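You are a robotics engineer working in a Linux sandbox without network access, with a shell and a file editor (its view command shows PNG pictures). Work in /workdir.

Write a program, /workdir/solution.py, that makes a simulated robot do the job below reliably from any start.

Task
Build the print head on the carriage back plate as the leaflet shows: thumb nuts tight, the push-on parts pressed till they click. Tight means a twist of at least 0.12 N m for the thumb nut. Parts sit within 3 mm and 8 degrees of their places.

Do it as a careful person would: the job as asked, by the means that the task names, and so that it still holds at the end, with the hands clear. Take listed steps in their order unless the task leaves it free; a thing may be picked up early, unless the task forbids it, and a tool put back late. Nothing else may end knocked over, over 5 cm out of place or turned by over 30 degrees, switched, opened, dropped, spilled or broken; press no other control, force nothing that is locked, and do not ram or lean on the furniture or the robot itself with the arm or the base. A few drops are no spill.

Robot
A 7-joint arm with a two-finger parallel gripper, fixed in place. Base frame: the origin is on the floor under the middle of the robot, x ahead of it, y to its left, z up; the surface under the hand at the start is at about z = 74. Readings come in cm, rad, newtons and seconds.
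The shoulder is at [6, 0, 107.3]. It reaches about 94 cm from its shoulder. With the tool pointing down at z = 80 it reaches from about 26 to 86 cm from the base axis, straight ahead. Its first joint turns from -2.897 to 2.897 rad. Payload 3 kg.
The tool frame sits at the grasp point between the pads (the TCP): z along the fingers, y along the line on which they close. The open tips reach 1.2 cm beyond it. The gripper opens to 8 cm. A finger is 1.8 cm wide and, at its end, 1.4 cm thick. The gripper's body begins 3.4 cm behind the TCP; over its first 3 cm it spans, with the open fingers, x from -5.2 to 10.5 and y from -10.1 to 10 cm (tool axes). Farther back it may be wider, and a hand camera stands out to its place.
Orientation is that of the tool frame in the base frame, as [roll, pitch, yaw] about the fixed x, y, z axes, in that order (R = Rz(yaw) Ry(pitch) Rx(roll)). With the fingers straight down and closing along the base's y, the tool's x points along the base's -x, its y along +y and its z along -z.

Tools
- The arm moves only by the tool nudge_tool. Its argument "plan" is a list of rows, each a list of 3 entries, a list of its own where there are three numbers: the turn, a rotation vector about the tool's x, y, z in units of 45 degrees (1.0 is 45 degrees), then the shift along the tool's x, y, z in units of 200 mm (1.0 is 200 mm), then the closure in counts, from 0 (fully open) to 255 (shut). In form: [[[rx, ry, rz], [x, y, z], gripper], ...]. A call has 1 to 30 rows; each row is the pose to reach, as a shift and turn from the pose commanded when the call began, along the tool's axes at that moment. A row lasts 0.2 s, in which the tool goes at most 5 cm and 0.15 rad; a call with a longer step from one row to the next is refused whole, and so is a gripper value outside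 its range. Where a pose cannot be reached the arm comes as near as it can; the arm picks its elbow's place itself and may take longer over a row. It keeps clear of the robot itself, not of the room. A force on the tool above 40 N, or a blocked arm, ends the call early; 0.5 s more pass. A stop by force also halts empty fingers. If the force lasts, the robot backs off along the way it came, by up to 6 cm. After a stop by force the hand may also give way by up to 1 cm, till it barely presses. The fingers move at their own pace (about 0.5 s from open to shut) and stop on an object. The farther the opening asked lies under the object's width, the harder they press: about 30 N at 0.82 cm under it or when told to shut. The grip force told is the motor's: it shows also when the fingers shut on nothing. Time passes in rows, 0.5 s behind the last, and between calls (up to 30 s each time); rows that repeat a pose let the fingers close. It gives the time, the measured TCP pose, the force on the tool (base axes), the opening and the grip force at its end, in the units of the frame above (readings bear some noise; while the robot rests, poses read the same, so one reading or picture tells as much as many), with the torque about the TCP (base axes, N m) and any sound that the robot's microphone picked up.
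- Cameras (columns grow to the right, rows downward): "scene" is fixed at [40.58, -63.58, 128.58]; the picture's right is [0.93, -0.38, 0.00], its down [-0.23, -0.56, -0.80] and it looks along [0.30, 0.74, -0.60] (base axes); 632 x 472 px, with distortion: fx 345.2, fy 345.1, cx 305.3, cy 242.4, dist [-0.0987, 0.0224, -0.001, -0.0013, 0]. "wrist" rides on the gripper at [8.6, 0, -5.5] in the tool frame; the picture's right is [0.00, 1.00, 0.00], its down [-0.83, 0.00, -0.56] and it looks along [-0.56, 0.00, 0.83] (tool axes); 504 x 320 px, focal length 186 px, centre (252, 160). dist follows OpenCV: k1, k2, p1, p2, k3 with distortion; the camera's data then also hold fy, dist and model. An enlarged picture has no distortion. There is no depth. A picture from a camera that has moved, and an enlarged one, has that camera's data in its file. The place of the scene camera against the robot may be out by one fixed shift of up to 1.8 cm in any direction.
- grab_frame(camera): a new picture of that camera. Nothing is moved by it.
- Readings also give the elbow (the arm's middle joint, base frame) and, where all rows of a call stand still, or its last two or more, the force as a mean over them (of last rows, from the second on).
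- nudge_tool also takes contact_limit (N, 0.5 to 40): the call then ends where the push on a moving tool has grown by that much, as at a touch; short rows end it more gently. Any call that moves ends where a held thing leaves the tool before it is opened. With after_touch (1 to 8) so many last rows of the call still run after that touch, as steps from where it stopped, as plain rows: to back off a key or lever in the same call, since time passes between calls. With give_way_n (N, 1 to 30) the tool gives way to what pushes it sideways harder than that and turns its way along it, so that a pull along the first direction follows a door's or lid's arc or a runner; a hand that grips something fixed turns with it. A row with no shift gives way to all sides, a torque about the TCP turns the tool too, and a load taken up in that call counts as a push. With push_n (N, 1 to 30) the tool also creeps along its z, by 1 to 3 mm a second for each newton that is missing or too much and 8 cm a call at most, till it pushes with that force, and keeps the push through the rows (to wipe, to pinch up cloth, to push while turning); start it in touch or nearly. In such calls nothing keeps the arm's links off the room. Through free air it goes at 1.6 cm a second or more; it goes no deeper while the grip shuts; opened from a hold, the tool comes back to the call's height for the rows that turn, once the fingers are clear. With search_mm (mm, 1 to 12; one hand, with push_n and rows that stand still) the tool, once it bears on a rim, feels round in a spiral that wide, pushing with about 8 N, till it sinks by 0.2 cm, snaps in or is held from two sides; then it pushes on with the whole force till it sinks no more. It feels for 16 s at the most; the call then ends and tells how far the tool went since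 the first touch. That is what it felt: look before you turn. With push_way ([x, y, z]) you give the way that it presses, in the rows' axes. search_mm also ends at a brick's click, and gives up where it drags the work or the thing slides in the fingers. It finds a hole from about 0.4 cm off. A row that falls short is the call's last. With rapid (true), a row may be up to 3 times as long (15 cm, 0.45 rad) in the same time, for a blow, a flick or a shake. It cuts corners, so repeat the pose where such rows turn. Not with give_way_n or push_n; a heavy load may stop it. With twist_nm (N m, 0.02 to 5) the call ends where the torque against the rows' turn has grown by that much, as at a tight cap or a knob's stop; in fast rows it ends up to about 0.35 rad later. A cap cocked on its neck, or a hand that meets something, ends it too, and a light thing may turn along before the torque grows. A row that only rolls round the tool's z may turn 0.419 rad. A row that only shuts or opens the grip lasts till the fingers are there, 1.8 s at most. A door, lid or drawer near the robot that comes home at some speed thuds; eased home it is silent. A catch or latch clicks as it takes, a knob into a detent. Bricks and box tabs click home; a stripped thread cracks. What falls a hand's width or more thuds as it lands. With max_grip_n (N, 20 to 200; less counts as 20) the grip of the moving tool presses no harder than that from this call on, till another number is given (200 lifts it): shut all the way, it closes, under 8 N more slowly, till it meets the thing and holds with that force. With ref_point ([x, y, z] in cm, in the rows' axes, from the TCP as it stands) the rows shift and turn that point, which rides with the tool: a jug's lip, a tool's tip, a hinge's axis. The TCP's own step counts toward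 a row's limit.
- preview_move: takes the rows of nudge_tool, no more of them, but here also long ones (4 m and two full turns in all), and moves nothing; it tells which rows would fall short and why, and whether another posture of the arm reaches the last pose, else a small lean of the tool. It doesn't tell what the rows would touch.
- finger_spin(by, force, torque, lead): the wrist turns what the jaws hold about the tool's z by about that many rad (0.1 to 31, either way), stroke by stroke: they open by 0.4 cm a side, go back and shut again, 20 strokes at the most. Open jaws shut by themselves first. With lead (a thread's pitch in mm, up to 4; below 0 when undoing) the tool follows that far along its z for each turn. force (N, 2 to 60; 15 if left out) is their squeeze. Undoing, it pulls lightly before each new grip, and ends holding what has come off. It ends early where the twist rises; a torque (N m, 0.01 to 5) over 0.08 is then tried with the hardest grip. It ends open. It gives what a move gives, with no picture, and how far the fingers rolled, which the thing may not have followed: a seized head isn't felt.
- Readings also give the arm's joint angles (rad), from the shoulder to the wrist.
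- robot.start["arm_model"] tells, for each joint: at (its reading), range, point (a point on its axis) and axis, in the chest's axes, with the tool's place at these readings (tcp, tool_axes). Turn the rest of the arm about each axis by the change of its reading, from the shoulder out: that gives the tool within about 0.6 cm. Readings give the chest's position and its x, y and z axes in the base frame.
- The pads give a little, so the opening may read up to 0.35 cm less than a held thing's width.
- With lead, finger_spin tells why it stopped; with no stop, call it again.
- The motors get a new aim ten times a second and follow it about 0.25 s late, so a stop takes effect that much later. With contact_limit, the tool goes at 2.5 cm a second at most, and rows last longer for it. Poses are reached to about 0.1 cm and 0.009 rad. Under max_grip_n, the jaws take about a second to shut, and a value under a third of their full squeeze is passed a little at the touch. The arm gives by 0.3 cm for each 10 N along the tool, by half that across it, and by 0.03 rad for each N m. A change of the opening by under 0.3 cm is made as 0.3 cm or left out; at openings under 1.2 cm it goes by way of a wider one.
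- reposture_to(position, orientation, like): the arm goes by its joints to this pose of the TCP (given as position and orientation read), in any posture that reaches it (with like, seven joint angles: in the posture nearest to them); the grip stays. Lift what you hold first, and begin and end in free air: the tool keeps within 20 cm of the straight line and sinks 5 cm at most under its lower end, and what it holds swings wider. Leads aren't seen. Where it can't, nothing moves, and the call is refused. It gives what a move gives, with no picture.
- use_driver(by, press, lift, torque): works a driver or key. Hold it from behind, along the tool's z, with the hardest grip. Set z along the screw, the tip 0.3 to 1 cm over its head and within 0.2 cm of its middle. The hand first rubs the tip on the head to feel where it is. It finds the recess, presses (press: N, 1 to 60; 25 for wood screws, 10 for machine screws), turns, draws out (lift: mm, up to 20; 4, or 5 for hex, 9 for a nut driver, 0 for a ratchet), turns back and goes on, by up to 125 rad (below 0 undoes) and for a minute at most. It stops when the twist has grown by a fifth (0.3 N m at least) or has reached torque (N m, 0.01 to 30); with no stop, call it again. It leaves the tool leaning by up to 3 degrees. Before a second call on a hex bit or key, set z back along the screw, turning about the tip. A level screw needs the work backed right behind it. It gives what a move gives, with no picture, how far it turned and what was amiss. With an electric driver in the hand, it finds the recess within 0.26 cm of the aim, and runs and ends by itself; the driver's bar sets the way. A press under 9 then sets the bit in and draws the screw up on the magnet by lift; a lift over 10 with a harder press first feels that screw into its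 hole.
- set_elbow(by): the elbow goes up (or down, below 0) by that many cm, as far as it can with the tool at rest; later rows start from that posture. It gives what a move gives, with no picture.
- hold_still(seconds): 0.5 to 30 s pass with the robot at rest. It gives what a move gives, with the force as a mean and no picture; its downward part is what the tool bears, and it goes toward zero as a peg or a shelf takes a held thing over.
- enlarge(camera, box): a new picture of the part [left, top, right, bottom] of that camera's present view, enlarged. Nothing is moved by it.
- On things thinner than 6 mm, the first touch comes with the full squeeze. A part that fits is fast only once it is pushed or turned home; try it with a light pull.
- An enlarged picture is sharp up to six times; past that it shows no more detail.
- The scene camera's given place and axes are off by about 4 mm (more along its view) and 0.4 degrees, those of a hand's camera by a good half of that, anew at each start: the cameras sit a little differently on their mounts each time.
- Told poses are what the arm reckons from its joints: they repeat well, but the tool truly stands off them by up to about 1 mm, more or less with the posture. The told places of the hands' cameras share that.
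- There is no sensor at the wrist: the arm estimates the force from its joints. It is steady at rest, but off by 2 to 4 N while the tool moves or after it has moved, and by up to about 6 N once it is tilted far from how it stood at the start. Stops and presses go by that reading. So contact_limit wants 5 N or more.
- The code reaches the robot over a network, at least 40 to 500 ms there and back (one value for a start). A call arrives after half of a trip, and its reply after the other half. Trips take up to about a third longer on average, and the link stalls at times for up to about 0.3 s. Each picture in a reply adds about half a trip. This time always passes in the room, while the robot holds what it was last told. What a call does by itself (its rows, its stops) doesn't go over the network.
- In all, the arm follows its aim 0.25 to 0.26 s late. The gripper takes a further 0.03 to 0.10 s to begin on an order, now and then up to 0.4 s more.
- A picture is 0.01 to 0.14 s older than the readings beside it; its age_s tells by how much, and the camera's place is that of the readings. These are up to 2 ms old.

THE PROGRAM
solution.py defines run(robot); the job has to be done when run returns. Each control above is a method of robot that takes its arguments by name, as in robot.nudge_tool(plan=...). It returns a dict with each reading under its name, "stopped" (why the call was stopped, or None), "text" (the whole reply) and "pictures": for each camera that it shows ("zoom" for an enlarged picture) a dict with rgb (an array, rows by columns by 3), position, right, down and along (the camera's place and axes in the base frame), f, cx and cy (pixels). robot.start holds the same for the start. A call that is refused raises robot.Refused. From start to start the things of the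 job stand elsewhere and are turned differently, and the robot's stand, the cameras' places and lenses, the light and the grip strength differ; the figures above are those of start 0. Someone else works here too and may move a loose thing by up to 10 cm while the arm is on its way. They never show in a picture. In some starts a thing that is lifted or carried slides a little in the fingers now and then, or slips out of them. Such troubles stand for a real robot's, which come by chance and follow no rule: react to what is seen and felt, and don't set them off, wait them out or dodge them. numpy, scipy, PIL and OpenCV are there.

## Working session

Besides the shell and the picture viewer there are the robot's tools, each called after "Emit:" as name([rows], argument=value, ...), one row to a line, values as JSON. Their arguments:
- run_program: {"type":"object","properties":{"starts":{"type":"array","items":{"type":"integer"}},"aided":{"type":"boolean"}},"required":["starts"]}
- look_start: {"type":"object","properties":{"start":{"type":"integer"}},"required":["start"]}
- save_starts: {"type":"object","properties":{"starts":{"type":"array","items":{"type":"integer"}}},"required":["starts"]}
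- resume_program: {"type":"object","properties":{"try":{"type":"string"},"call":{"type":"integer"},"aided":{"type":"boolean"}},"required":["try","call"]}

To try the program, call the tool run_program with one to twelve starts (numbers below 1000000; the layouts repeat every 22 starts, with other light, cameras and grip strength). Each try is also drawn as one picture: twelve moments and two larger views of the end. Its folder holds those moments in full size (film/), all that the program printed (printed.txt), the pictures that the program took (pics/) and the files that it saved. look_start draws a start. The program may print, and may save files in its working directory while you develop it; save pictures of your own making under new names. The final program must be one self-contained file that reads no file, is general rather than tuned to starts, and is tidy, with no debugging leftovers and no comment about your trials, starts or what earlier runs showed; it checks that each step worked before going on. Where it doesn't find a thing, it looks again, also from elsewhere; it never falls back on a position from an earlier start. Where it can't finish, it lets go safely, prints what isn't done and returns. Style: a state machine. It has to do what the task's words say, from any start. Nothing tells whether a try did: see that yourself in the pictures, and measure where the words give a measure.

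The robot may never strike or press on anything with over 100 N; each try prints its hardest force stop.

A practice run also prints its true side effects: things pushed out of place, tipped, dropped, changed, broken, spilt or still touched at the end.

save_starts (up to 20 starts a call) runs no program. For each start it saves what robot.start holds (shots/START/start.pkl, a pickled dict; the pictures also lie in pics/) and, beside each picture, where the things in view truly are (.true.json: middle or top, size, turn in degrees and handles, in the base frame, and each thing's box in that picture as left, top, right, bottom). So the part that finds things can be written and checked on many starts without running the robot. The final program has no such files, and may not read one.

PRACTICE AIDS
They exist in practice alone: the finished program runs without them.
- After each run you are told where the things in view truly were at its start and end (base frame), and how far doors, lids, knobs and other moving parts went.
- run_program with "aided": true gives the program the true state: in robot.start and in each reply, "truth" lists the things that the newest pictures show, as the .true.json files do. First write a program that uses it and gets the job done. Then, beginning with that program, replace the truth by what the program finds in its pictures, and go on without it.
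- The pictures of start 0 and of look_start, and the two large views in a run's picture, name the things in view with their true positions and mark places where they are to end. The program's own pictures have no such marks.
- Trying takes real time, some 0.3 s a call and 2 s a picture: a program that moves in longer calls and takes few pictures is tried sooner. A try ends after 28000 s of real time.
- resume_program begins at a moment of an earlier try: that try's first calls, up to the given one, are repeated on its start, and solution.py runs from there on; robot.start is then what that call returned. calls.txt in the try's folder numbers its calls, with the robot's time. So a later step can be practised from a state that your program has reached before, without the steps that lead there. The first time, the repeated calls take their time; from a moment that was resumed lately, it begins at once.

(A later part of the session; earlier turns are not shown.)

```bash
cd /workdir && cat src/g_plan.py
```

```text
# ----------------------------------------------------------------------------------------------
# What stands on the bench, and where the hand has room
# ----------------------------------------------------------------------------------------------

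CELL = 0.2
CELLS = 640
TALLEST_PART = 4.6
WALL = 5.2
LEAFLET_SLOPE = 1.45
MARGINS = (0.0, 0.2, 0.4, 0.6, 1.0, 1.4)


class Bench:
    """The things on the bench, and a map of heights in which all that is neither wood nor a part is furniture."""

    def __init__(self, frame):
        self.holder, self.back = Thing(HOLDER, frame), Thing(BACK, frame)
        self.mounted = [self.back]
        self.loose = []
        self.failed = []  # poses of the tool at which a part could not be taken or set down
        self.corner = frame[:2, 3] - CELL * CELLS / 2
        flat = self.corner + CELL * np.dstack(np.mgrid[:CELLS, :CELLS][::-1])
        self.grid = np.dstack([flat, np.full((CELLS, CELLS), TABLE)])
        self.slant = np.full((CELLS, CELLS), np.inf)
        self.free = np.zeros((CELLS, CELLS), bool)
        self.furniture = np.zeros((CELLS, CELLS), np.float32)

    @property
    def things(self):
        return [self.holder, *self.mounted, *self.loose]

    @property
    def sure_things(self):
        return [thing for thing in self.things if thing.sure]

    def failures_near(self, tool, distance, angle):
        spreads = np.repeat((distance, angle), 3)
        return sum(norm(twist_between(failed, tool) / spreads) < 1 for failed in self.failed)

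    def seat_of(self, step):
        return self.back.frame @ shift(*step.seat)

    def follow(self, thing, frame):
        """Shifts and turns the print head in its holder so that one of its parts lies under the frame."""
        change = level_change(thing.frame, frame)
        for part in self.mounted:
            part.frame = change @ part.frame

    def add(self, thing):
        """Lists a loose part in place of any that were thought to be where it is, unless they were seen better."""
        rivals = [other for other in self.loose if other.overlaps(thing)]
        if thing.merit == math.inf or all(other.merit < thing.merit for other in rivals):
            self.loose = [other for other in self.loose if other not in rivals] + [thing]

    def has_room_for(self, thing):
        """Whether a part can be where it seems to be: not in the bench, the holder, a loose part or one of its kind."""
        x, y, _ = apply(inverse(self.holder.frame), thing.middle)
        in_holder = abs(x) < 8.8 and abs(y - 0.5) < 5.2 and not thing.perched
        in_other = any(
            other.overlaps(thing)
            for other in self.sure_things
            if other.kind is thing.kind or (other in self.loose and other.kind is not PLATE)
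        )
        return thing.corners[:, 2].min() > TABLE - 0.4 and not in_holder and not in_other

    def may_hold(self, point):
        """Whether a part could lie with its middle at the point, which is neither in the air nor deep in furniture."""
        row, column = self.cells(point)
        near = self.heights()[max(row - 10, 0) : row + 11, max(column - 10, 0) : column + 11]
        return near.min() < WALL + 5 * self.free[row, column] and point[2] - TABLE < near.max() + 3

    def cells(self, points):
        indices = np.clip((points[..., :2] - self.corner) / CELL + 0.5, 0, CELLS - 1).astype(int)
        return indices[..., 1], indices[..., 0]

    def record(self, picture):
        """Takes note of where the bench is free; of all pictures, the one from most nearly above counts."""
        explained = bare_wood(picture)
        for thing in self.things:
            explained |= grown(silhouette(picture, thing), 8)
        pixels = picture.project(self.grid)
        slant = np.linalg.norm(self.grid[..., :2] - picture.camera[:2, 3], axis=2)
        better = picture.inside(pixels) & (slant < self.slant + 0.5)
        self.slant[better] = slant[better]
        self.free[better] = sample(explained.astype(np.float32), pixels)[better] > 0.9
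        for thing in self.things:
            self.free |= self._draw(np.zeros((CELLS, CELLS), np.float32), thing) > 0
        self._raise_furniture()

    def _raise_furniture(self):
        """Furniture is taken to rise from its foot like a hill, and large pieces to start with a wall."""
        seen = np.isfinite(self.slant)
        labels, _ = ndimage.label(ndimage.binary_opening(self.free & seen, disc(2)))
        floor = np.isin(labels, np.nonzero(np.bincount(labels.ravel())[1:] * CELL**2 > 300)[0] + 1)
        blocked = ndimage.binary_opening(~floor & seen, disc(1)).astype(np.uint8)
        large = np.zeros_like(blocked)
        for contour in cv2.findContours(blocked, cv2.RETR_EXTERNAL, cv2.CHAIN_APPROX_SIMPLE)[0]:
            hull = cv2.convexHull(contour)
            if cv2.contourArea(contour) * CELL**2 > 25:
                cv2.fillPoly(large, [hull if cv2.contourArea(hull) * CELL**2 < 400 else contour], 1)
        large = large[tuple(ndimage.distance_transform_edt(~seen, return_distances=False, return_indices=True))] | large
        large = cv2.morphologyEx(large, cv2.MORPH_CLOSE, disc(1.6 / CELL))
        depth, leaflets = ndimage.distance_transform_edt(blocked | large) * CELL, self._leaflet_depth(large)
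        others = np.maximum((depth > 0) * (0.8 + 1.5 * depth), large * WALL)
        self.furniture = np.where(leaflets > 0, LEAFLET_SLOPE * leaflets, others).clip(max=28).astype(np.float32)

    def _leaflet_depth(self, large):
        """The leaflets stand well behind the holder and lean back: how far each of their cells is from their foot."""
        square = cv2.getRotationMatrix2D((CELLS / 2, CELLS / 2), math.degrees(yaw_of(self.holder.frame)), 1)
        behind = cv2.warpAffine(large, square, large.shape, flags=cv2.INTER_NEAREST) > 0
        behind[: CELLS // 2 + round(19 / CELL)] = False
        depth = (np.cumsum(behind, axis=0) * CELL).astype(np.float32)
        return cv2.warpAffine(depth, square, large.shape, flags=cv2.WARP_INVERSE_MAP) * large

    def _draw(self, heights, thing):
        for corners, _, _ in thing.kind.shape.solids:
            corners = apply(thing.frame, corners)
            hull = cv2.convexHull(np.round((corners[:, :2] - self.corner) / CELL * 16).astype(np.int32))
            left, top, width, height = cv2.boundingRect(np.clip(hull // 16, 0, CELLS - 1))
            window = heights[top : top + height + 1, left : left + width + 1]
            solid = np.zeros(window.shape, np.float32)
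            cv2.fillConvexPoly(solid, hull - 16 * np.int32([left, top]), corners[:, 2].max() - TABLE, shift=4)
            np.maximum(window, solid, out=window)
        return heights

    def heights(self, without=(), added=()):
        heights = self.furniture.copy()
        for thing in (*self.things, *added):
            if thing not in without:
                self._draw(heights, thing)
        return heights


class Room:
    """The room that the bench leaves, if some things are taken away and others are added."""

    def __init__(self, bench, without=(), added=()):
        self.bench = bench
        heights = bench.heights(without, added)
        self.layers = [TABLE + cv2.dilate(heights, disc(margin / CELL)) for margin in MARGINS]

    def around(self, points, below=0.0):
        """The widest margin that the points keep sideways; below zero, how deep they would strike something."""
        cells = self.bench.cells(points)
        depths = [(layer[cells] + below - points[:, 2]).max() for layer in self.layers]
        return max((margin for margin, depth in zip(MARGINS, depths) if depth <= 0), default=-depths[0])

    def for_hand(self, tool, opening):
        points, below = hand_points(round(opening, 1))
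        return self.around(apply(tool, points), below)

    def sight(self, tool, point):
        """Whether the camera has a free view of the point."""
        return self.around(np.linspace(point, apply(tool, (8.6, 0, -5.5)), 30)[3:]) >= 0.2

    def travel_height(self, start, end, opening, load=None):
        """The height of the tool at which it and the points that it carries pass over everything on the way."""
        points, below = hand_points(round(opening, 1))
        if load is not None:
            points, below = np.vstack([points, load]), np.concatenate([below, np.zeros(len(load))])
        least = TALLEST_PART if norm(end[:2, 3] - start[:2, 3]) > 3 else 0
        needs = []
        for tool in [start, *path(start, end, 1.2, 0.1)]:
            placed = apply(tool, points)
            ground = np.maximum(self.layers[4][self.bench.cells(placed)], TABLE + least)
            needs.append(tool[2, 3] + (ground + below - placed[:, 2]).max())
        return max(needs) + 0.8


# ----------------------------------------------------------------------------------------------
# Choosing how to take a part and where to bring it
# ----------------------------------------------------------------------------------------------

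SPARE_OPENING = 0.9
HOVER = 4.0
DRAG = 7.0
DRAG_OPENING = 1.0
LEANS = np.radians((0, 8, -8, 16, -16, 22, -22, 28, -28, -36))
SKEWS = np.radians((-50, -40, -30, -20, -10, 10, 20, 30, 40, 50))
LIFTS = (0.4, 0.7, 1.0)
RIGHTING_LEAN = math.radians(-50)
HEADINGS = np.arange(24) * FULL_TURN / 24


@dataclass
class Grasp:
    grip: Grip
    heading: float
    lean: float
    skew: float  # the angle by which the closing fingers turn the part
    tool: np.ndarray
    room: float = 0.0
    merit: float = 0.0

    @property
    def opening(self):
        return self.grip.width / math.cos(self.skew) + 2.8 * abs(math.tan(self.skew)) + SPARE_OPENING


def hand_over(point, heading, lean):
    """The pose of the tool above the point at which the fingertips are on its level."""
    return tool_pose(point + Z * (1.2 * math.cos(lean) + 0.9 * abs(math.sin(lean))), heading, lean)


def tips_on(thing, grip, lean):
    """Where the fingertips take a part that lies level."""
    tips = apply(thing.frame, grip.point)
    if thing.upright:
        return tips
    low, high = thing.corners[:, 2].min(), thing.corners[:, 2].max()
    middle = thing.kind.middle.copy()
    if lean == RIGHTING_LEAN:
        middle[2] = max(middle[2], thing.kind.top - 0.5)
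    return np.append((tips if grip.axis[2] else apply(thing.frame, middle))[:2], max(low + 0.15, high - 1.7))


def headings_for(thing, grip):
    """The headings of the hand at which the fingers close along the grip's axis, on a part that lies level."""
    if not thing.kind.period and abs(thing.frame[2, 2]) > 0.5:
        return HEADINGS
    axis = thing.frame[:3, :3] @ grip.axis if thing.kind.period else np.cross(thing.frame[:3, 2], Z)
    return [math.atan2(axis[1], axis[0]) + side * math.pi / 2 for side in SIDES] if abs(axis[2]) < 0.5 else []


def rated(grasp, middle, up, room, lift):
    """Gives the grasp its room and its merit; the hand comes down to it against the direction up."""
    tool = grasp.tool
    failures = room.bench.failures_near(tool, 1, 0.33)
    ways = (0, 1.5, HOVER) if up[2] < 0.99 else (0,)
    margins = (room.for_hand(shift(*way * up) @ tool, grasp.opening) for way in ways)
    grasp.room = min(margins) if failures < 2 else -math.inf
    effort = 0.6 * math.acos(min(-tool[2, 2], 1)) + abs(grasp.skew) + 0.5 * lift + 0.06 * abs(wrist_roll(tool))
    grasp.merit = min(grasp.room, 1.0) + 0.3 * room.sight(tool, middle) - effort - 0.5 * failures
    return grasp


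def grasps(thing, room, leans, skews=(0,), lifts=(0,)):
    """All ways within reach to take the thing, the best first; lifts make the fingers take it higher up."""
    tilt, up = thing.tilt, thing.up
    level = Thing(thing.kind, inverse(tilt) @ thing.frame)
    top = apply(level.frame, thing.kind.painted)[:, 2].max()
    found = []
    for grip in (grip for grip in thing.kind.grips if grip.fallen or level.upright):
        for heading, lean, skew, lift in product(headings_for(level, grip), leans, skews, lifts):
            tips = tips_on(level, grip, lean) + Z * lift
            grasp = Grasp(grip, heading + skew, lean, skew, tilt @ hand_over(tips, heading + skew, lean))
            if abs(skew) > grip.skew or grasp.opening > FULL_OPENING or (lift and tips[2] > top - 0.35):
                continue
            if in_reach(grasp.tool) and in_reach(shift(*HOVER * up) @ grasp.tool):
                found.append(rated(grasp, thing.middle, up, room, lift))
    return sorted(found, key=lambda grasp: -grasp.merit)


def best_seating(kind, seat, hold, width, room):
    """(merit, turn of the part on its seat) for a part that has the pose hold in the tool's frame."""
    options = []
    for angle in np.arange(0, FULL_TURN - 0.01, kind.period or FULL_TURN / 24):
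        tool = seat @ turn(Z, angle) @ inverse(hold)
        if in_reach(tool):
            margin = room.for_hand(tool, width + 0.5)
            view = room.sight(tool, seat[:3, 3] + Z)
            options.append((min(margin, 0.6) + 0.3 * view - 0.1 * abs(wrist_roll(tool)), angle))
    return max(options, default=None)


@dataclass
class Plan:
    thing: Thing
    grasp: Grasp
    to_seat: bool  # if not, the part is set down where it can be taken better
    turn_up: bool = False
    drag: np.ndarray = None  # if given, the part is not gripped but dragged so far

    def __post_init__(self):
        self.hold = inverse(nudged(self.grasp.tool, np.append(np.zeros(5), -self.grasp.skew))) @ self.thing.frame


def mounting_plan(thing, seat, room):
    """A plan that takes an upright part straight to its seat."""
    for grasp in grasps(thing, room, LEANS[:1]) if thing.upright else ():
        plan = Plan(thing, grasp, to_seat=True)
        suits = grasp.grip.mounts and grasp.room >= 0.2
        if suits and best_seating(thing.kind, seat, plan.hold, grasp.grip.width, room):
            return plan
    return None


def righting_plan(thing, room):
    """A plan that takes a fallen part with a steep lean, so that the hand can turn it up, or at least half way."""
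    spout = thing.kind.spout
    for grasp in grasps(thing, room, [RIGHTING_LEAN]):
        comes_up = direction(grasp.heading) @ thing.frame[:3, :3]
        half_way = thing.frame[2, 2] < -0.7 if spout is None else comes_up @ spout > 0.7
        if grasp.room >= 0.2 and (comes_up[2] > 0.7 or half_way):
            return Plan(thing, grasp, to_seat=False, turn_up=True)
    return None


def shifting_plan(thing, room, least_room=0.2):
    """A plan that takes the part in whichever way there is."""
    for skews, lifts in (((0,), (0,)), ((0,), LIFTS), (SKEWS, (0,)), (SKEWS[4:6], LIFTS)):
        for grasp in grasps(thing, room, LEANS, skews, lifts):
            if grasp.room >= least_room:
                return Plan(thing, grasp, to_seat=False)
    return None


def useful_plan(thing, seat, room):
    return mounting_plan(thing, seat, room) if thing.upright else righting_plan(thing, room)


def clearing_plan(thing, bench):
    """A plan that takes away a loose neighbour which keeps the hand from the part."""
    others = sorted((other for other in bench.loose if other is not thing), key=thing.distance_to)
    near = [other for other in others[:6] if thing.distance_to(other) < 17]
    if shifting_plan(thing, Room(bench, [thing, *near])):
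        for group in (group for count in (1, 2, 3) for group in combinations(near, count)):
            if shifting_plan(thing, Room(bench, [thing, *group])):
                plan = best_of(shifting_plan(other, Room(bench, [other])) for other in group)
                if plan:
                    return plan
    return None


def dragging_plan(thing, bench):
    """A plan that sets the fingertips behind the part and drags it to where it can be taken."""
    room, crowded = Room(bench, [thing]), Room(bench)
    outline = apply(thing.frame, thing.kind.shape.points) + 0.1 * Z
    plans = []
    for heading, side in product(HEADINGS, SIDES):
        way = side * direction(heading)
        if min(room.around(outline + distance * way) for distance in np.arange(1, DRAG + 1)) < 0.2:
            continue
        rear = thing.middle - way * ((thing.middle - thing.corners) @ way).max()
        for lean, gap in product(LEANS, (1.3, 1.8, 2.3)):
            tool = hand_over((*(rear - gap * way)[:2], TABLE + 0.4), heading, lean)
            poses = [shift(*distance * way) @ tool for distance in np.linspace(0, gap + DRAG, 5)]
            if all(map(in_reach, poses)) and crowded.for_hand(tool, DRAG_OPENING) >= 0.2:
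                margin = min(room.for_hand(one, DRAG_OPENING) for one in poses)
                if margin >= 0.2:
                    grasp = Grasp(Grip(X, DRAG_OPENING - SPARE_OPENING, ()), heading, lean, 0, tool, margin)
                    grasp.merit = min(margin, 1.0) - 0.6 * abs(lean) - 0.3 * norm(thing.middle[:2] - tool[:2, 3])
                    plans.append(Plan(thing, grasp, to_seat=False, drag=(gap - 0.9 + DRAG) * way))
                    break
    for plan in sorted(plans, key=lambda plan: -plan.grasp.merit):
        if shifting_plan(Thing(thing.kind, shift(*DRAG * unit(plan.drag)) @ thing.frame), room, 0.6):
            return plan
    return None


def best_of(plans):
    return max(filter(None, plans), key=lambda plan: plan.grasp.merit + plan.to_seat + plan.thing.share, default=None)


def plan_for(things, seat, bench):
    """The most direct plan that brings one of the parts nearer to the seat; with no seat, out into the open."""
    rooms = [(thing, Room(bench, [thing])) for thing in things]
    return (
        (seat is not None and best_of(useful_plan(thing, seat, room) for thing, room in rooms))
        or best_of(shifting_plan(thing, room) for thing, room in rooms)
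        or best_of(clearing_plan(thing, bench) for thing in things)
        or best_of(dragging_plan(thing, bench) for thing in things if not thing.perched)
        or best_of(shifting_plan(thing, room, -0.3) for thing, room in rooms)
    )


def hemmed_in(bench, steps):
    """The loose parts that the hand would no longer get at when their turn comes."""
    found = []
    for thing in bench.loose:
        last = max(index for index, step in enumerate(steps) if step.kind is thing.kind)
        built = [Thing(step.kind, bench.seat_of(step)) for step in steps[:last]]
        if not shifting_plan(thing, Room(bench, bench.loose, built), 0.4):
            found.append(thing)
    return found


def free_spots(bench, near):
    """Spots in easy reach with much room round them, the best first."""
    room = ndimage.distance_transform_edt((bench.heights() == 0) & np.isfinite(bench.slant))[::10, ::10].ravel() * CELL
    spots = bench.grid[::10, ::10].reshape(-1, 3)
    radii = np.linalg.norm(spots[:, :2] - SHOULDER[:2], axis=1)
    distances = sum(np.linalg.norm(spots - place, axis=1) for place in (near, bench.holder.middle))
    merits = np.minimum(room, 9) - 0.3 * np.maximum(np.abs(radii - 52) - 8, 0) - 0.04 * distances
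    return spots[np.argsort(-merits)[:12]]


def gaps_below(tool, hold, plan):
    """How far the held part and the hand are above the bench."""
    points, below = hand_points(round(plan.grasp.opening, 1))
    part = apply(tool @ hold, plan.thing.kind.shape.corners)[:, 2].min()
    return np.array([part, (apply(tool, points)[:, 2] - below).min() - 0.1]) - TABLE


def setting_down(plan, hold, seat, bench):
    """The tool's pose at which the held part rests on a free spot, from where it can be taken further."""
    kind, room = plan.thing.kind, Room(bench)

    def mishap(lean):
        part, hand = gaps_below(tool_pose(TABLE * Z, 0, lean), hold, plan)
        return plan.grasp.lean + math.pi / 2 - lean + 0.35 * max(part - hand, 0)

    lean = min(plan.grasp.lean + np.radians(np.arange(50, 91)), key=mishap) if plan.turn_up else plan.grasp.lean
    fallback = None
    for spot in free_spots(bench, plan.thing.middle):
        for heading in polar(spot)[1] + np.radians(sorted(range(-105, 196, 15), key=abs)):
            tool = tool_pose(spot, heading, lean)
            tool[2, 3] -= gaps_below(tool, hold, plan).min()
            clear = room.around(apply(shift(z=0.3) @ tool @ hold, kind.shape.points)) >= 1.0
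            reached = in_reach(tool) and not bench.failures_near(tool, 10, 0.5)
            if clear and reached and room.for_hand(tool, plan.grasp.opening) >= 0.6:
                rest = settled(kind, tool @ hold)
                outward = direction(polar(spot)[1])
                if all(useful_plan(Thing(kind, shift(*way * outward) @ rest), seat, room) for way in (0, -2, 2)):
                    return tool
                fallback = tool if fallback is None else fallback
    return fallback


def settled(kind, frame):
    """The pose in which the part comes to rest on the bench if it is let go."""
    level = inverse(Thing(kind, frame).tilt) @ frame
    return shift(z=TABLE - apply(level, kind.shape.corners)[:, 2].min()) @ level
```

```bash
cd /workdir && cat src/f_arm.py
```

```text
# ----------------------------------------------------------------------------------------------
# The arm and its hand camera
# ----------------------------------------------------------------------------------------------

SHOULDER = np.array([6.0, 0.0, 107.3])
DOWN = turn(Y, math.pi)
FULL_OPENING = 8.0
ROLL_MIDDLE = 0.785
LONGEST_STRETCH = 70.3
GIVE = 0.03  # cm for each N along the fingers
FIRM_GRIP = 100  # N; more than the fingers have, but they close slowly under any limit


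def tool_pose(position, heading, lean=0.0):
    """Fingers down, the camera looking along the heading; a lean above zero lowers the camera's side."""
    return pose(position, Z * heading) @ turn(Y, -lean) @ DOWN


def polar(position):
    x, y = position[:2] - SHOULDER[:2]
    return np.array([math.hypot(x, y), math.atan2(y, x), position[2]])


def from_polar(radius, azimuth, z):
    return np.array([SHOULDER[0] + radius * math.cos(azimuth), radius * math.sin(azimuth), z])


def wrist_roll(tool):
    """How far the last joint stands from the middle of its range."""
    return wrap(math.atan2(-tool[0, 1], tool[1, 1]) - polar(tool[:3, 3])[1] - ROLL_MIDDLE)


def stretch(tool):
    """How far the upper arm and the forearm have to span."""
    wrist = tool[:3, 3] - 20.7 * tool[:3, 2] - SHOULDER
    along = wrist @ tool[:3, 2]
    return math.hypot(along, norm(wrist - along * tool[:3, 2]) - 8.8)


def overlean(tool):
    """By how much the fingers point farther outward than they can without the wrist flipping over."""
    radius, azimuth, _ = polar(tool[:3, 3])
    return math.atan2(tool[:3, 2] @ direction(azimuth), max(-tool[2, 2], 0.3)) - max(0.05, 0.0127 * radius - 0.36)


def in_reach(tool):
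    """Whether the arm gets there with some travel left in its joints."""
    return 22 < stretch(tool) < LONGEST_STRETCH and abs(wrist_roll(tool)) < 2.55 and overlean(tool) < 0


def path(start, end, step=4.0, turn_step=0.13):
    """Poses that lead round the shoulder from start to end, within the arm's reach and the range of its wrist."""
    first, last = polar(start[:3, 3]), polar(end[:3, 3])
    swing = wrist_roll(end) + last[1] - wrist_roll(start) - first[1]
    rest = rotvec_of(turn(Z, -swing) @ end @ inverse(start))
    longest, farthest = max(LONGEST_STRETCH, stretch(start), stretch(end)), max(0, overlean(start), overlean(end))

    def on_the_way(done):
        tool = turn(Z, done * swing) @ pose(rotvec=done * rest) @ start
        radius, azimuth, z = first + done * (last - first)
        tool[:3, 3] = from_polar(radius, azimuth, z)
        tool = pose(rotvec=direction(azimuth + math.pi / 2) * max(overlean(tool) - farthest, 0)) @ tool
        tool[:3, 3] = from_polar(radius, azimuth, z)
        tool[:3, 3] = from_polar(radius - max(stretch(tool) - longest, 0), azimuth, z)
        return tool

    length = norm((last - first) * (1, max(first[0], last[0]), 1))
    count = max(1, math.ceil(length / step), math.ceil((abs(swing) + norm(rest)) / turn_step))
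    poses, done, ahead = [start], 0.0, list(np.arange(count, 0, -1) / count)
    while ahead:
        tool = on_the_way(ahead[-1])
        change = twist_between(poses[-1], tool)
        if norm(change[:3]) > 1.2 * step or norm(change[3:]) > 1.08 * turn_step:
            ahead.append((done + ahead[-1]) / 2)
        else:
            done = ahead.pop()
            poses.append(tool)
    return poses[1:]


class Arm:
    """Moves to poses of the base frame. The robot takes steps from its commanded pose, which aim keeps track of."""

    def __init__(self, robot):
        self.robot = robot
        self.asked_opening = FULL_OPENING
        self._read(robot.start)
        self.aim = self.tool

    def _read(self, reply):
        self.reply = reply
        self.tool = pose(reply["position"], Rotation.from_euler("xyz", reply["orientation"]).as_rotvec())
        self.opening = reply["gripper_width"]
        self.stopped = bool(reply["stopped"])
        self.fell_short = "out of reach" in reply["text"]
        self.clicked = any(sound in str(reply.get("heard")) for sound in ("snap", "click"))

    def follow(self, poses, openings=None, **options):
        """Runs one row for each pose; tells whether it got through all of them."""
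        openings = openings or [self.asked_opening] * len(poses)
        steps = [inverse(self.aim) @ frame for frame in poses]
        rows = [
            [(rotvec_of(step) / (math.pi / 4)).tolist(), (step[:3, 3] / 20).tolist(), closure_for(opening)]
            for step, opening in zip(steps, openings)
        ]
        self._read(self.robot.nudge_tool(plan=rows, **options))
        self.asked_opening = openings[-1]
        through = not (self.stopped or self.fell_short)
        self.aim = poses[-1] if through else self.tool
        return through

    def move(self, target, opening=None):
        """Goes through free air; tells whether it arrived."""
        poses = path(self.aim, target)
        for first in range(0, len(poses), 22):
            some = poses[first : first + 22]
            through = self.follow(some, None if opening is None else [opening] * len(some))
            error = twist_between(some[-1], self.tool)
            if not through or norm(error[:3]) > 0.6 or norm(error[3:]) > 0.05:
                self.aim = self.tool
                return False
        self.aim = nudged(self.aim, error * np.where(np.abs(error) > 0.15, 1, 0.3))
        return True

    def untwist(self):
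        """Goes back to the usual posture, high over the bench, if the arm has wound itself up; tells whether it had."""
        joints = self.reply["joint angles"]
        if abs(joints[2]) < 2.3 and abs(joints[4]) < 2 and joints[5] > -0.4:
            return False
        self.rise(max(TABLE + 30 - self.tool[2, 3], 0))
        azimuth = polar(self.tool[:3, 3])[1]
        tool = tool_pose(from_polar(46, azimuth, TABLE + 38), azimuth + ROLL_MIDDLE)
        angles = Rotation.from_matrix(tool[:3, :3]).as_euler("xyz").tolist()
        usual = [azimuth, -0.3, 0, 2.2, 0, 1.1, 0]
        try:
            self._read(self.robot.reposture_to(position=tool[:3, 3].tolist(), orientation=angles, like=usual))
            self.aim = self.tool
        except self.robot.Refused:
            self.move(tool)
        return True

    def rise(self, height, opening=None):
        return self.move(shift(z=height) @ self.aim, opening)

    def descend(self, drops, limit, aside=(0, 0), up=Z):
        """Goes down in a straight line, a row for each of the drops; tells whether a touch or its reach ended that."""
        start = shift(*aside) @ self.aim
        through = self.follow([shift(*-drop * up) @ start for drop in drops], contact_limit=limit)
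        if self.stopped:
            self.aim = shift(*up * ((self.tool - start)[:3, 3] @ up)) @ start
        return not through

    def press(self, force, rows=5):
        """Pushes down with a force and eases off again; tells whether something clicked."""
        start = self.aim
        self.follow([start] * rows, push_n=force)
        clicked, reached = self.clicked, shift(z=self.tool[2, 3] - start[2, 3]) @ start
        self.aim = shift(z=-GIVE * max(self.reply["ft_force"][2], 0)) @ reached
        self.follow([reached])
        return clicked or self.clicked

    def grip(self, opening, force=FIRM_GRIP):
        for _ in range(3):
            if self.follow([self.aim], [opening], max_grip_n=force):
                break


def closure_for(opening):
    return int(np.clip(round(255 * (1 - opening / FULL_OPENING)), 0, 255))


class Eye:
    def __init__(self, robot, arm):
        self.robot = robot
        self.arm = arm
        self.whole = robot.start["pictures"]["wrist"]
        self.told_mount = inverse(arm.tool) @ camera_pose(self.whole)
        self.mount = self.told_mount

    def _picture(self, data):
        fingers = (finger_shape(self.arm.opening), inverse(self.mount))
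        return Picture(data, self.arm.tool, self.mount, [fingers])

    def wide(self):
        return self._picture(self.robot.grab_frame(camera="wrist")["pictures"]["wrist"])

    def enlarged(self, centre, zoom):
        size = np.array(self.whole["rgb"].shape[1::-1])
        half = size / 2 / np.clip(zoom, 1.01, 6)
        centre = np.clip(centre, half + 0.01, size - half - 0.01)
        box = np.concatenate([centre - half, centre + half]).tolist()
        return self._picture(self.robot.enlarge(camera="wrist", box=box)["pictures"]["zoom"])

    def on(self, points, margin=0.4):
        """A picture that just holds the points, with a margin in cm."""
        whole = Picture(self.whole, self.arm.tool, self.mount)
        pixels = whole.project(points) + 0.5
        border = margin * whole.focal / norm(np.mean(points, axis=0) - whole.camera[:3, 3])
        low, high = pixels.min(axis=0) - border, pixels.max(axis=0) + border
        return self.enlarged((low + high) / 2, (whole.size / (high - low)).min())

    def calibrate(self):
        """Finds where the camera truly sits from how it sees the fingers; tells whether that worked."""
        fingers = finger_shape(FULL_OPENING)
        tips = [apply(self.arm.tool, fingers.points[fingers.points[:, 1] * side > 0]) for side in SIDES]
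        sights = [(self.on(points, 0.8), fingers) for points in tips]
        for picture, _ in sights:
            picture.blockers = []

        def frames_of(state):
            return [inverse(nudged(self.told_mount, state))] * len(sights)

        offsets = lattice(0.08, (0.96, 0.96, 0.96))
        turned = -offsets @ self.told_mount[:3, :3]
        scores = sum(picture.match(fingers, inverse(self.told_mount), turned, 0.05) for picture, _ in sights)
        start = (*offsets[scores.argmax()], 0, 0, 0)
        fit = fit_edges(sights, frames_of, [0.3] * 3 + [0.003] * 3, start, (7, 5, 3, 2, 2))
        self.mount = nudged(self.told_mount, fit.state)
        return fit.share > 0.68

    def refine(self, pictures, shape, frame):
        """Fits a thing and the camera's place on the hand together to pictures from several sides."""

        def frames_of(state):
            place, mount = nudged(frame, state[:6]), nudged(self.mount, state[6:])
            return [inverse(picture.tool @ mount) @ place for picture in pictures]

        spreads = (1, 1, 0.3, 0.002, 0.002, 0.2, 0.01, 0.01, 0.01, 0.002, 0.002, 0.002)
        fit = fit_edges([(picture, shape) for picture in pictures], frames_of, spreads, reaches=(10, 8, 6, 4, 3, 2, 2))
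        fit.frame = nudged(frame, fit.state[:6])
        if fit.share > 0.6:
            self.mount = nudged(self.mount, fit.state[6:])
        return fit
```

View /workdir/runs/042_start216/film.png

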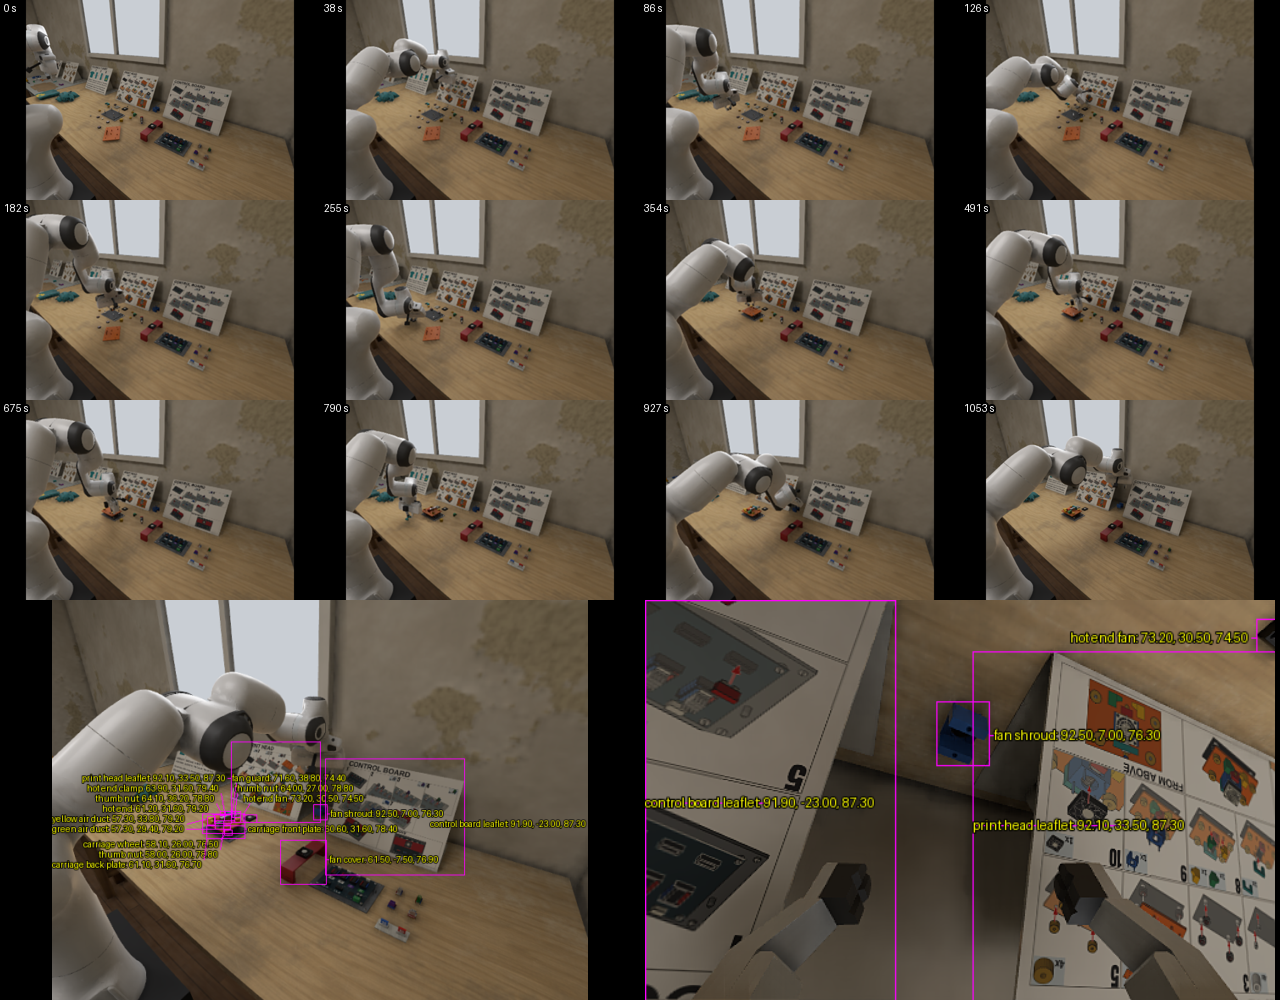

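View /workdir/runs/042_start225/film.png

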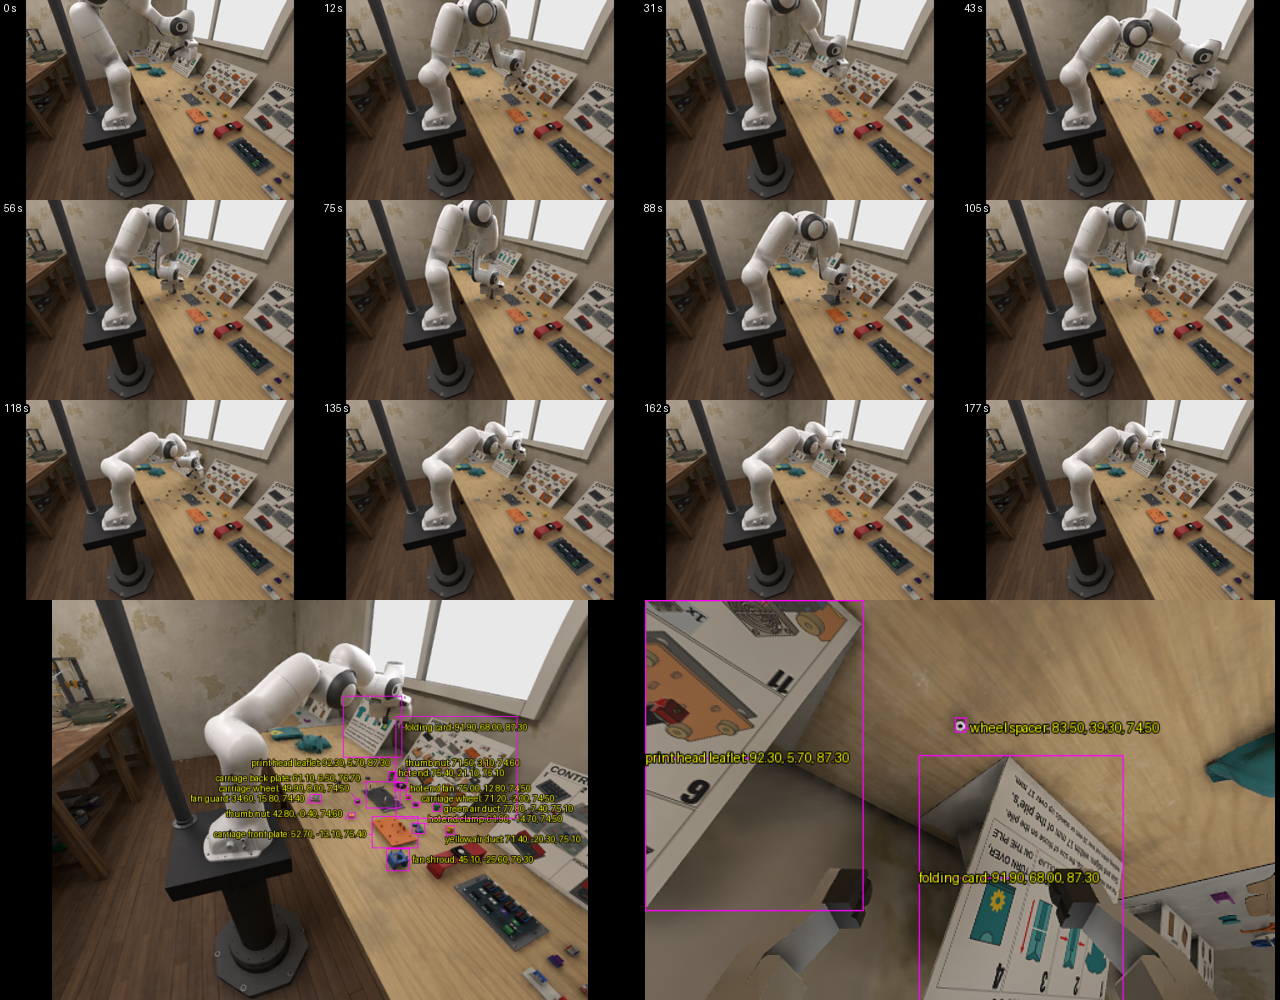

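```bash
cd /workdir && sed -n 15,21p runs/042_start216/log.txt | cut -c1-200; sed -n 313,328p runs/042_start216/log.txt | cut -c1-200; grep -n -A32 "def shroud_shape" src/c_parts.py; grep -n -B1 -A8 "^SHROUD" src/c_parts.py; grep -n -A30 "^def hand_points" src/*.py | head -60
```

```text
50 survey 20 missing [] early ['shroud']
-- call 34 real 59
50 approach shroud [86.94 7.39 76.28] shift [-.00 .00 1.00] 3.01 -0.63 0 0.20
60 close look 0.74 [.01 -.03 -.01 -.001 .000 .009] #11
65 back off 4.89 [.03 .06 .29 .003 -.000 -.001]  row 6: touch
74 scan [86.95 7.36 76.27] [('shroud', [87.0, 7.3, 76.3], 0.77)] [] #12
-- call 45 real 77
922 CHECK green duct 0.96 [158.00] [-.01 -.04 .06 .003 .003 .000] #122
-- call 561 real 1854
922 approach shroud [86.97 7.34 76.28] shift [-.00 -.00 1.00] 3.01 -0.63 0 0.20
927 close look 0.77 [-.02 .03 -.02 -.000 .000 .007] #123
932 gripped 3.98 28.60 [-.06 .01 -.04 -.000 .000 -.003]
933 ! stopped in row 2: the held thing left the tool; the commanded pose is now the measured one
933 LOST shroud [86.97 7.32 79.40] rel [24.28 26.41 5.37] from [85.22 7.58 76.90]  row 2: the held thing left the tool
941 scan [86.97 7.32 81.68] [('shroud', [87.3, 6.2, 76.2], 0.95), ('spacer', [89.3, 12.8, 74.6], 0.57)] [('spacer', [95.0, 13.0], 0.53), ('spacer', [99.0, 13.0], 0.57), ('spacer', [83.0, 13.0], 0.52),
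-- call 572 real 1871
941 approach shroud [87.27 6.17 76.25] shift [-1.00 -.00 .00] 3.14 -0.63 -0.17 0.60
952 close look 0.94 [-.01 -.04 -.06 -.001 .001 .001] #125
957 gripped 4.08 28.80 [-.06 -.04 -.01 .001 .003 .001]
958 ! stopped in row 2: the held thing left the tool; the commanded pose is now the measured one
958 LOST shroud [85.04 6.09 82.86] rel [25.50 24.47 8.83] from [87.26 6.13 78.30]  row 2: the held thing left the tool
966 scan [87.32 6.09 82.87] [('shroud', [92.5, 7.1, 76.3], 0.77)] [('spacer', [91.0, 13.0], 0.54), ('spacer', [83.0, 13.0], 0.52), ('spacer', [100.0, -2.0], 0.71), ('spacer', [89.0, 13.0], 0.52), ('sp
-- call 584 real 1892
133:def shroud_shape():
134-    shape = Shape(0.14)
135-    for side in SIDES:
136-        shape.box((1.25 * side, 2.25 * side), span(2), (0, 2.6), "blue", edges=False)
137-    shape.box(span(2.25), span(2), (2.6, 2.9), "blue", edges=False)
138-    shape.arch(2.25, 1.25, 2, 2.6, 2.9)
139-    shape.circle(Z * 2.9, 1.2)
140-    for x, y in FAN_PINS:
141-        shape.pin((x, y, 2.9), 1.66, 0.16, 0.07, 0.2)
142-    return shape
143-
144-
145-def frame_shape(height, rings, paint):
146-    """The square frame of the fan or of its guard."""
147-    shape = Shape(0.14)
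148-    shape.box(span(2), span(2), (0, height), paint)
149-    shape.barrel(Z * 0, Z * (height + 0.004), rings[0], "steel", rims=(False, False), sides=False)
150-    for radius in rings:
151-        shape.circle(Z * height, radius)
152-    shape.circle(Z * 0, rings[-1])
153-    for x, y in FAN_PINS:
154-        for z in (0, height):
155-            shape.circle(np.array([x, y, z]), 0.217)
156-    return shape
157-
158-
159-@dataclass
160-class Grip:
161-    axis: np.ndarray  # the fingers close along it
162-    width: float
163-    point: tuple  # where the fingertips are on the upright part
164-    mounts: bool = True  # whether the fingers have room on the print head with it
165-    skew: float = 0.2  # how far askew the fingers may meet the part and still turn it square
11-CLAMP_PINS = [(1.7 * side, 3.3) for side in SIDES]
12:SHROUD_PINS = [(1.75 * side, 0.5) for side in SIDES]
13-DUCT_PINS = [(2.7 * side, -3.3) for side in SIDES]
14-FAN_PINS = [(1.6 * right, 1.6 * ahead) for right in SIDES for ahead in SIDES]
15-
16-
17-def add_holder(shape):
18-    shape.spacing = 0.25
19-    shape.box(span(8.8), span(5.2, 0.5), (0, 0.3), "grey")
20-    shape.box(span(7.37), span(4.78, 0.5), (0.3, 0.95), "grey", edges=False)
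--
274-)
275:SHROUD_GRIPS = (
276-    Grip(X, 4.5, (0, 0, 1.4), skew=0.36),
277-    *(Grip(X, 4.5, (0, 1.4 * side, 1.4), mounts=False) for side in SIDES),
278-    Grip(Y, 4.0, (0, 0, 1.8), mounts=False, skew=0.36),
279-    *(Grip(Y, 4.0, (1.75 * side, 0, 1.4), mounts=False) for side in SIDES),
280-)
281-FRAME_GRIPS = tuple(Grip(axis, 4.0, (0, 0, 0.15), skew=0.36) for axis in (X, Y))
282-HOT_END_GRIPS = (Grip(X, 2.2, (0, -1.9, 0.4), skew=0.9), Grip(X, 2.2, (0, 0.4, 0.4), mounts=False, skew=0.9))
283-GUARD_RINGS = (0.754, 0.94, 1.255, 1.437, 1.806)
--
295-GREEN_DUCT = Kind("green duct", duct_shape(-1, "green"), "green", FULL_TURN, DUCT_GRIPS, ON_ANY_SIDE, spout=-X)
296:SHROUD = Kind("shroud", shroud_shape(), "blue", math.pi, SHROUD_GRIPS, ON_SIDE)
297-FAN = Kind("fan", frame_shape(1.0, (0.81, 1.85), "black"), "black", math.pi / 2, FRAME_GRIPS, ON_SIDE[::2])
298-GUARD = Kind("guard", frame_shape(0.8, GUARD_RINGS, "steel"), "steel", math.pi / 2, FRAME_GRIPS, ON_SIDE[::2])
299-KINDS = (PLATE, HOT_END, SHROUD, GUARD, FAN, CLAMP, GREEN_DUCT, WHEEL, NUT, YELLOW_DUCT, SPACER)
300-
301-
302-@dataclass(eq=False)
303-class Step:
304-    """One part of the leaflet, which is lowered onto pins of its base; places are in the frame of the back plate."""
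src/c_parts.py:369:def hand_points(opening):
src/c_parts.py-370-    """Points on the hand, and the room that each is to keep below it."""
src/c_parts.py-371-    pieces = [
src/c_parts.py-372-        (rectangle(span(2.6), span(10.1), -3.4), rectangle(span(3.2), span(10.1), -6), 0.6, 0.4),
src/c_parts.py-373-        (rectangle((-5.2, -3), span(3.5), -4.5), rectangle((-5.2, -3), span(3.5), -6), 0.8, 0.4),
src/c_parts.py-374-        (rectangle((6.8, 9.6), span(1.6), -3.4), rectangle((6.8, 10.6), span(1.6), -5), 0.6, 0.3),
src/c_parts.py-375-        (rectangle((3, 7), span(0.6), -5.5), rectangle((3, 7), span(0.6), -6), 0.8, 0.4),
src/c_parts.py-376-        (rectangle(span(5.2), span(10.1), -10), rectangle(span(5.2), span(5.2), -25), 2.5, 1.0),
src/c_parts.py-377-    ]
src/c_parts.py-378-    for side in SIDES:
src/c_parts.py-379-        tip, knee, root = (side * (opening / 2 + np.array(ends)) for ends in ((0, 1.43), (0.8, 1.6), (1.8, 2.8)))
src/c_parts.py-380-        pieces.append((rectangle(span(0.9), tip, 1.2), rectangle(span(0.9), tip, -0.55), 0.35, 0))
src/c_parts.py-381-        pieces.append((rectangle(span(0.9), knee, -0.55), rectangle(span(1.1), root, -2.3), 0.45, 0.2))
src/c_parts.py-382-    clouds = [surface(lower, upper, step) for lower, upper, step, _ in pieces]
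src/c_parts.py-383-    return np.vstack(clouds), np.concatenate([np.full(len(cloud), piece[3]) for cloud, piece in zip(clouds, pieces)])
```

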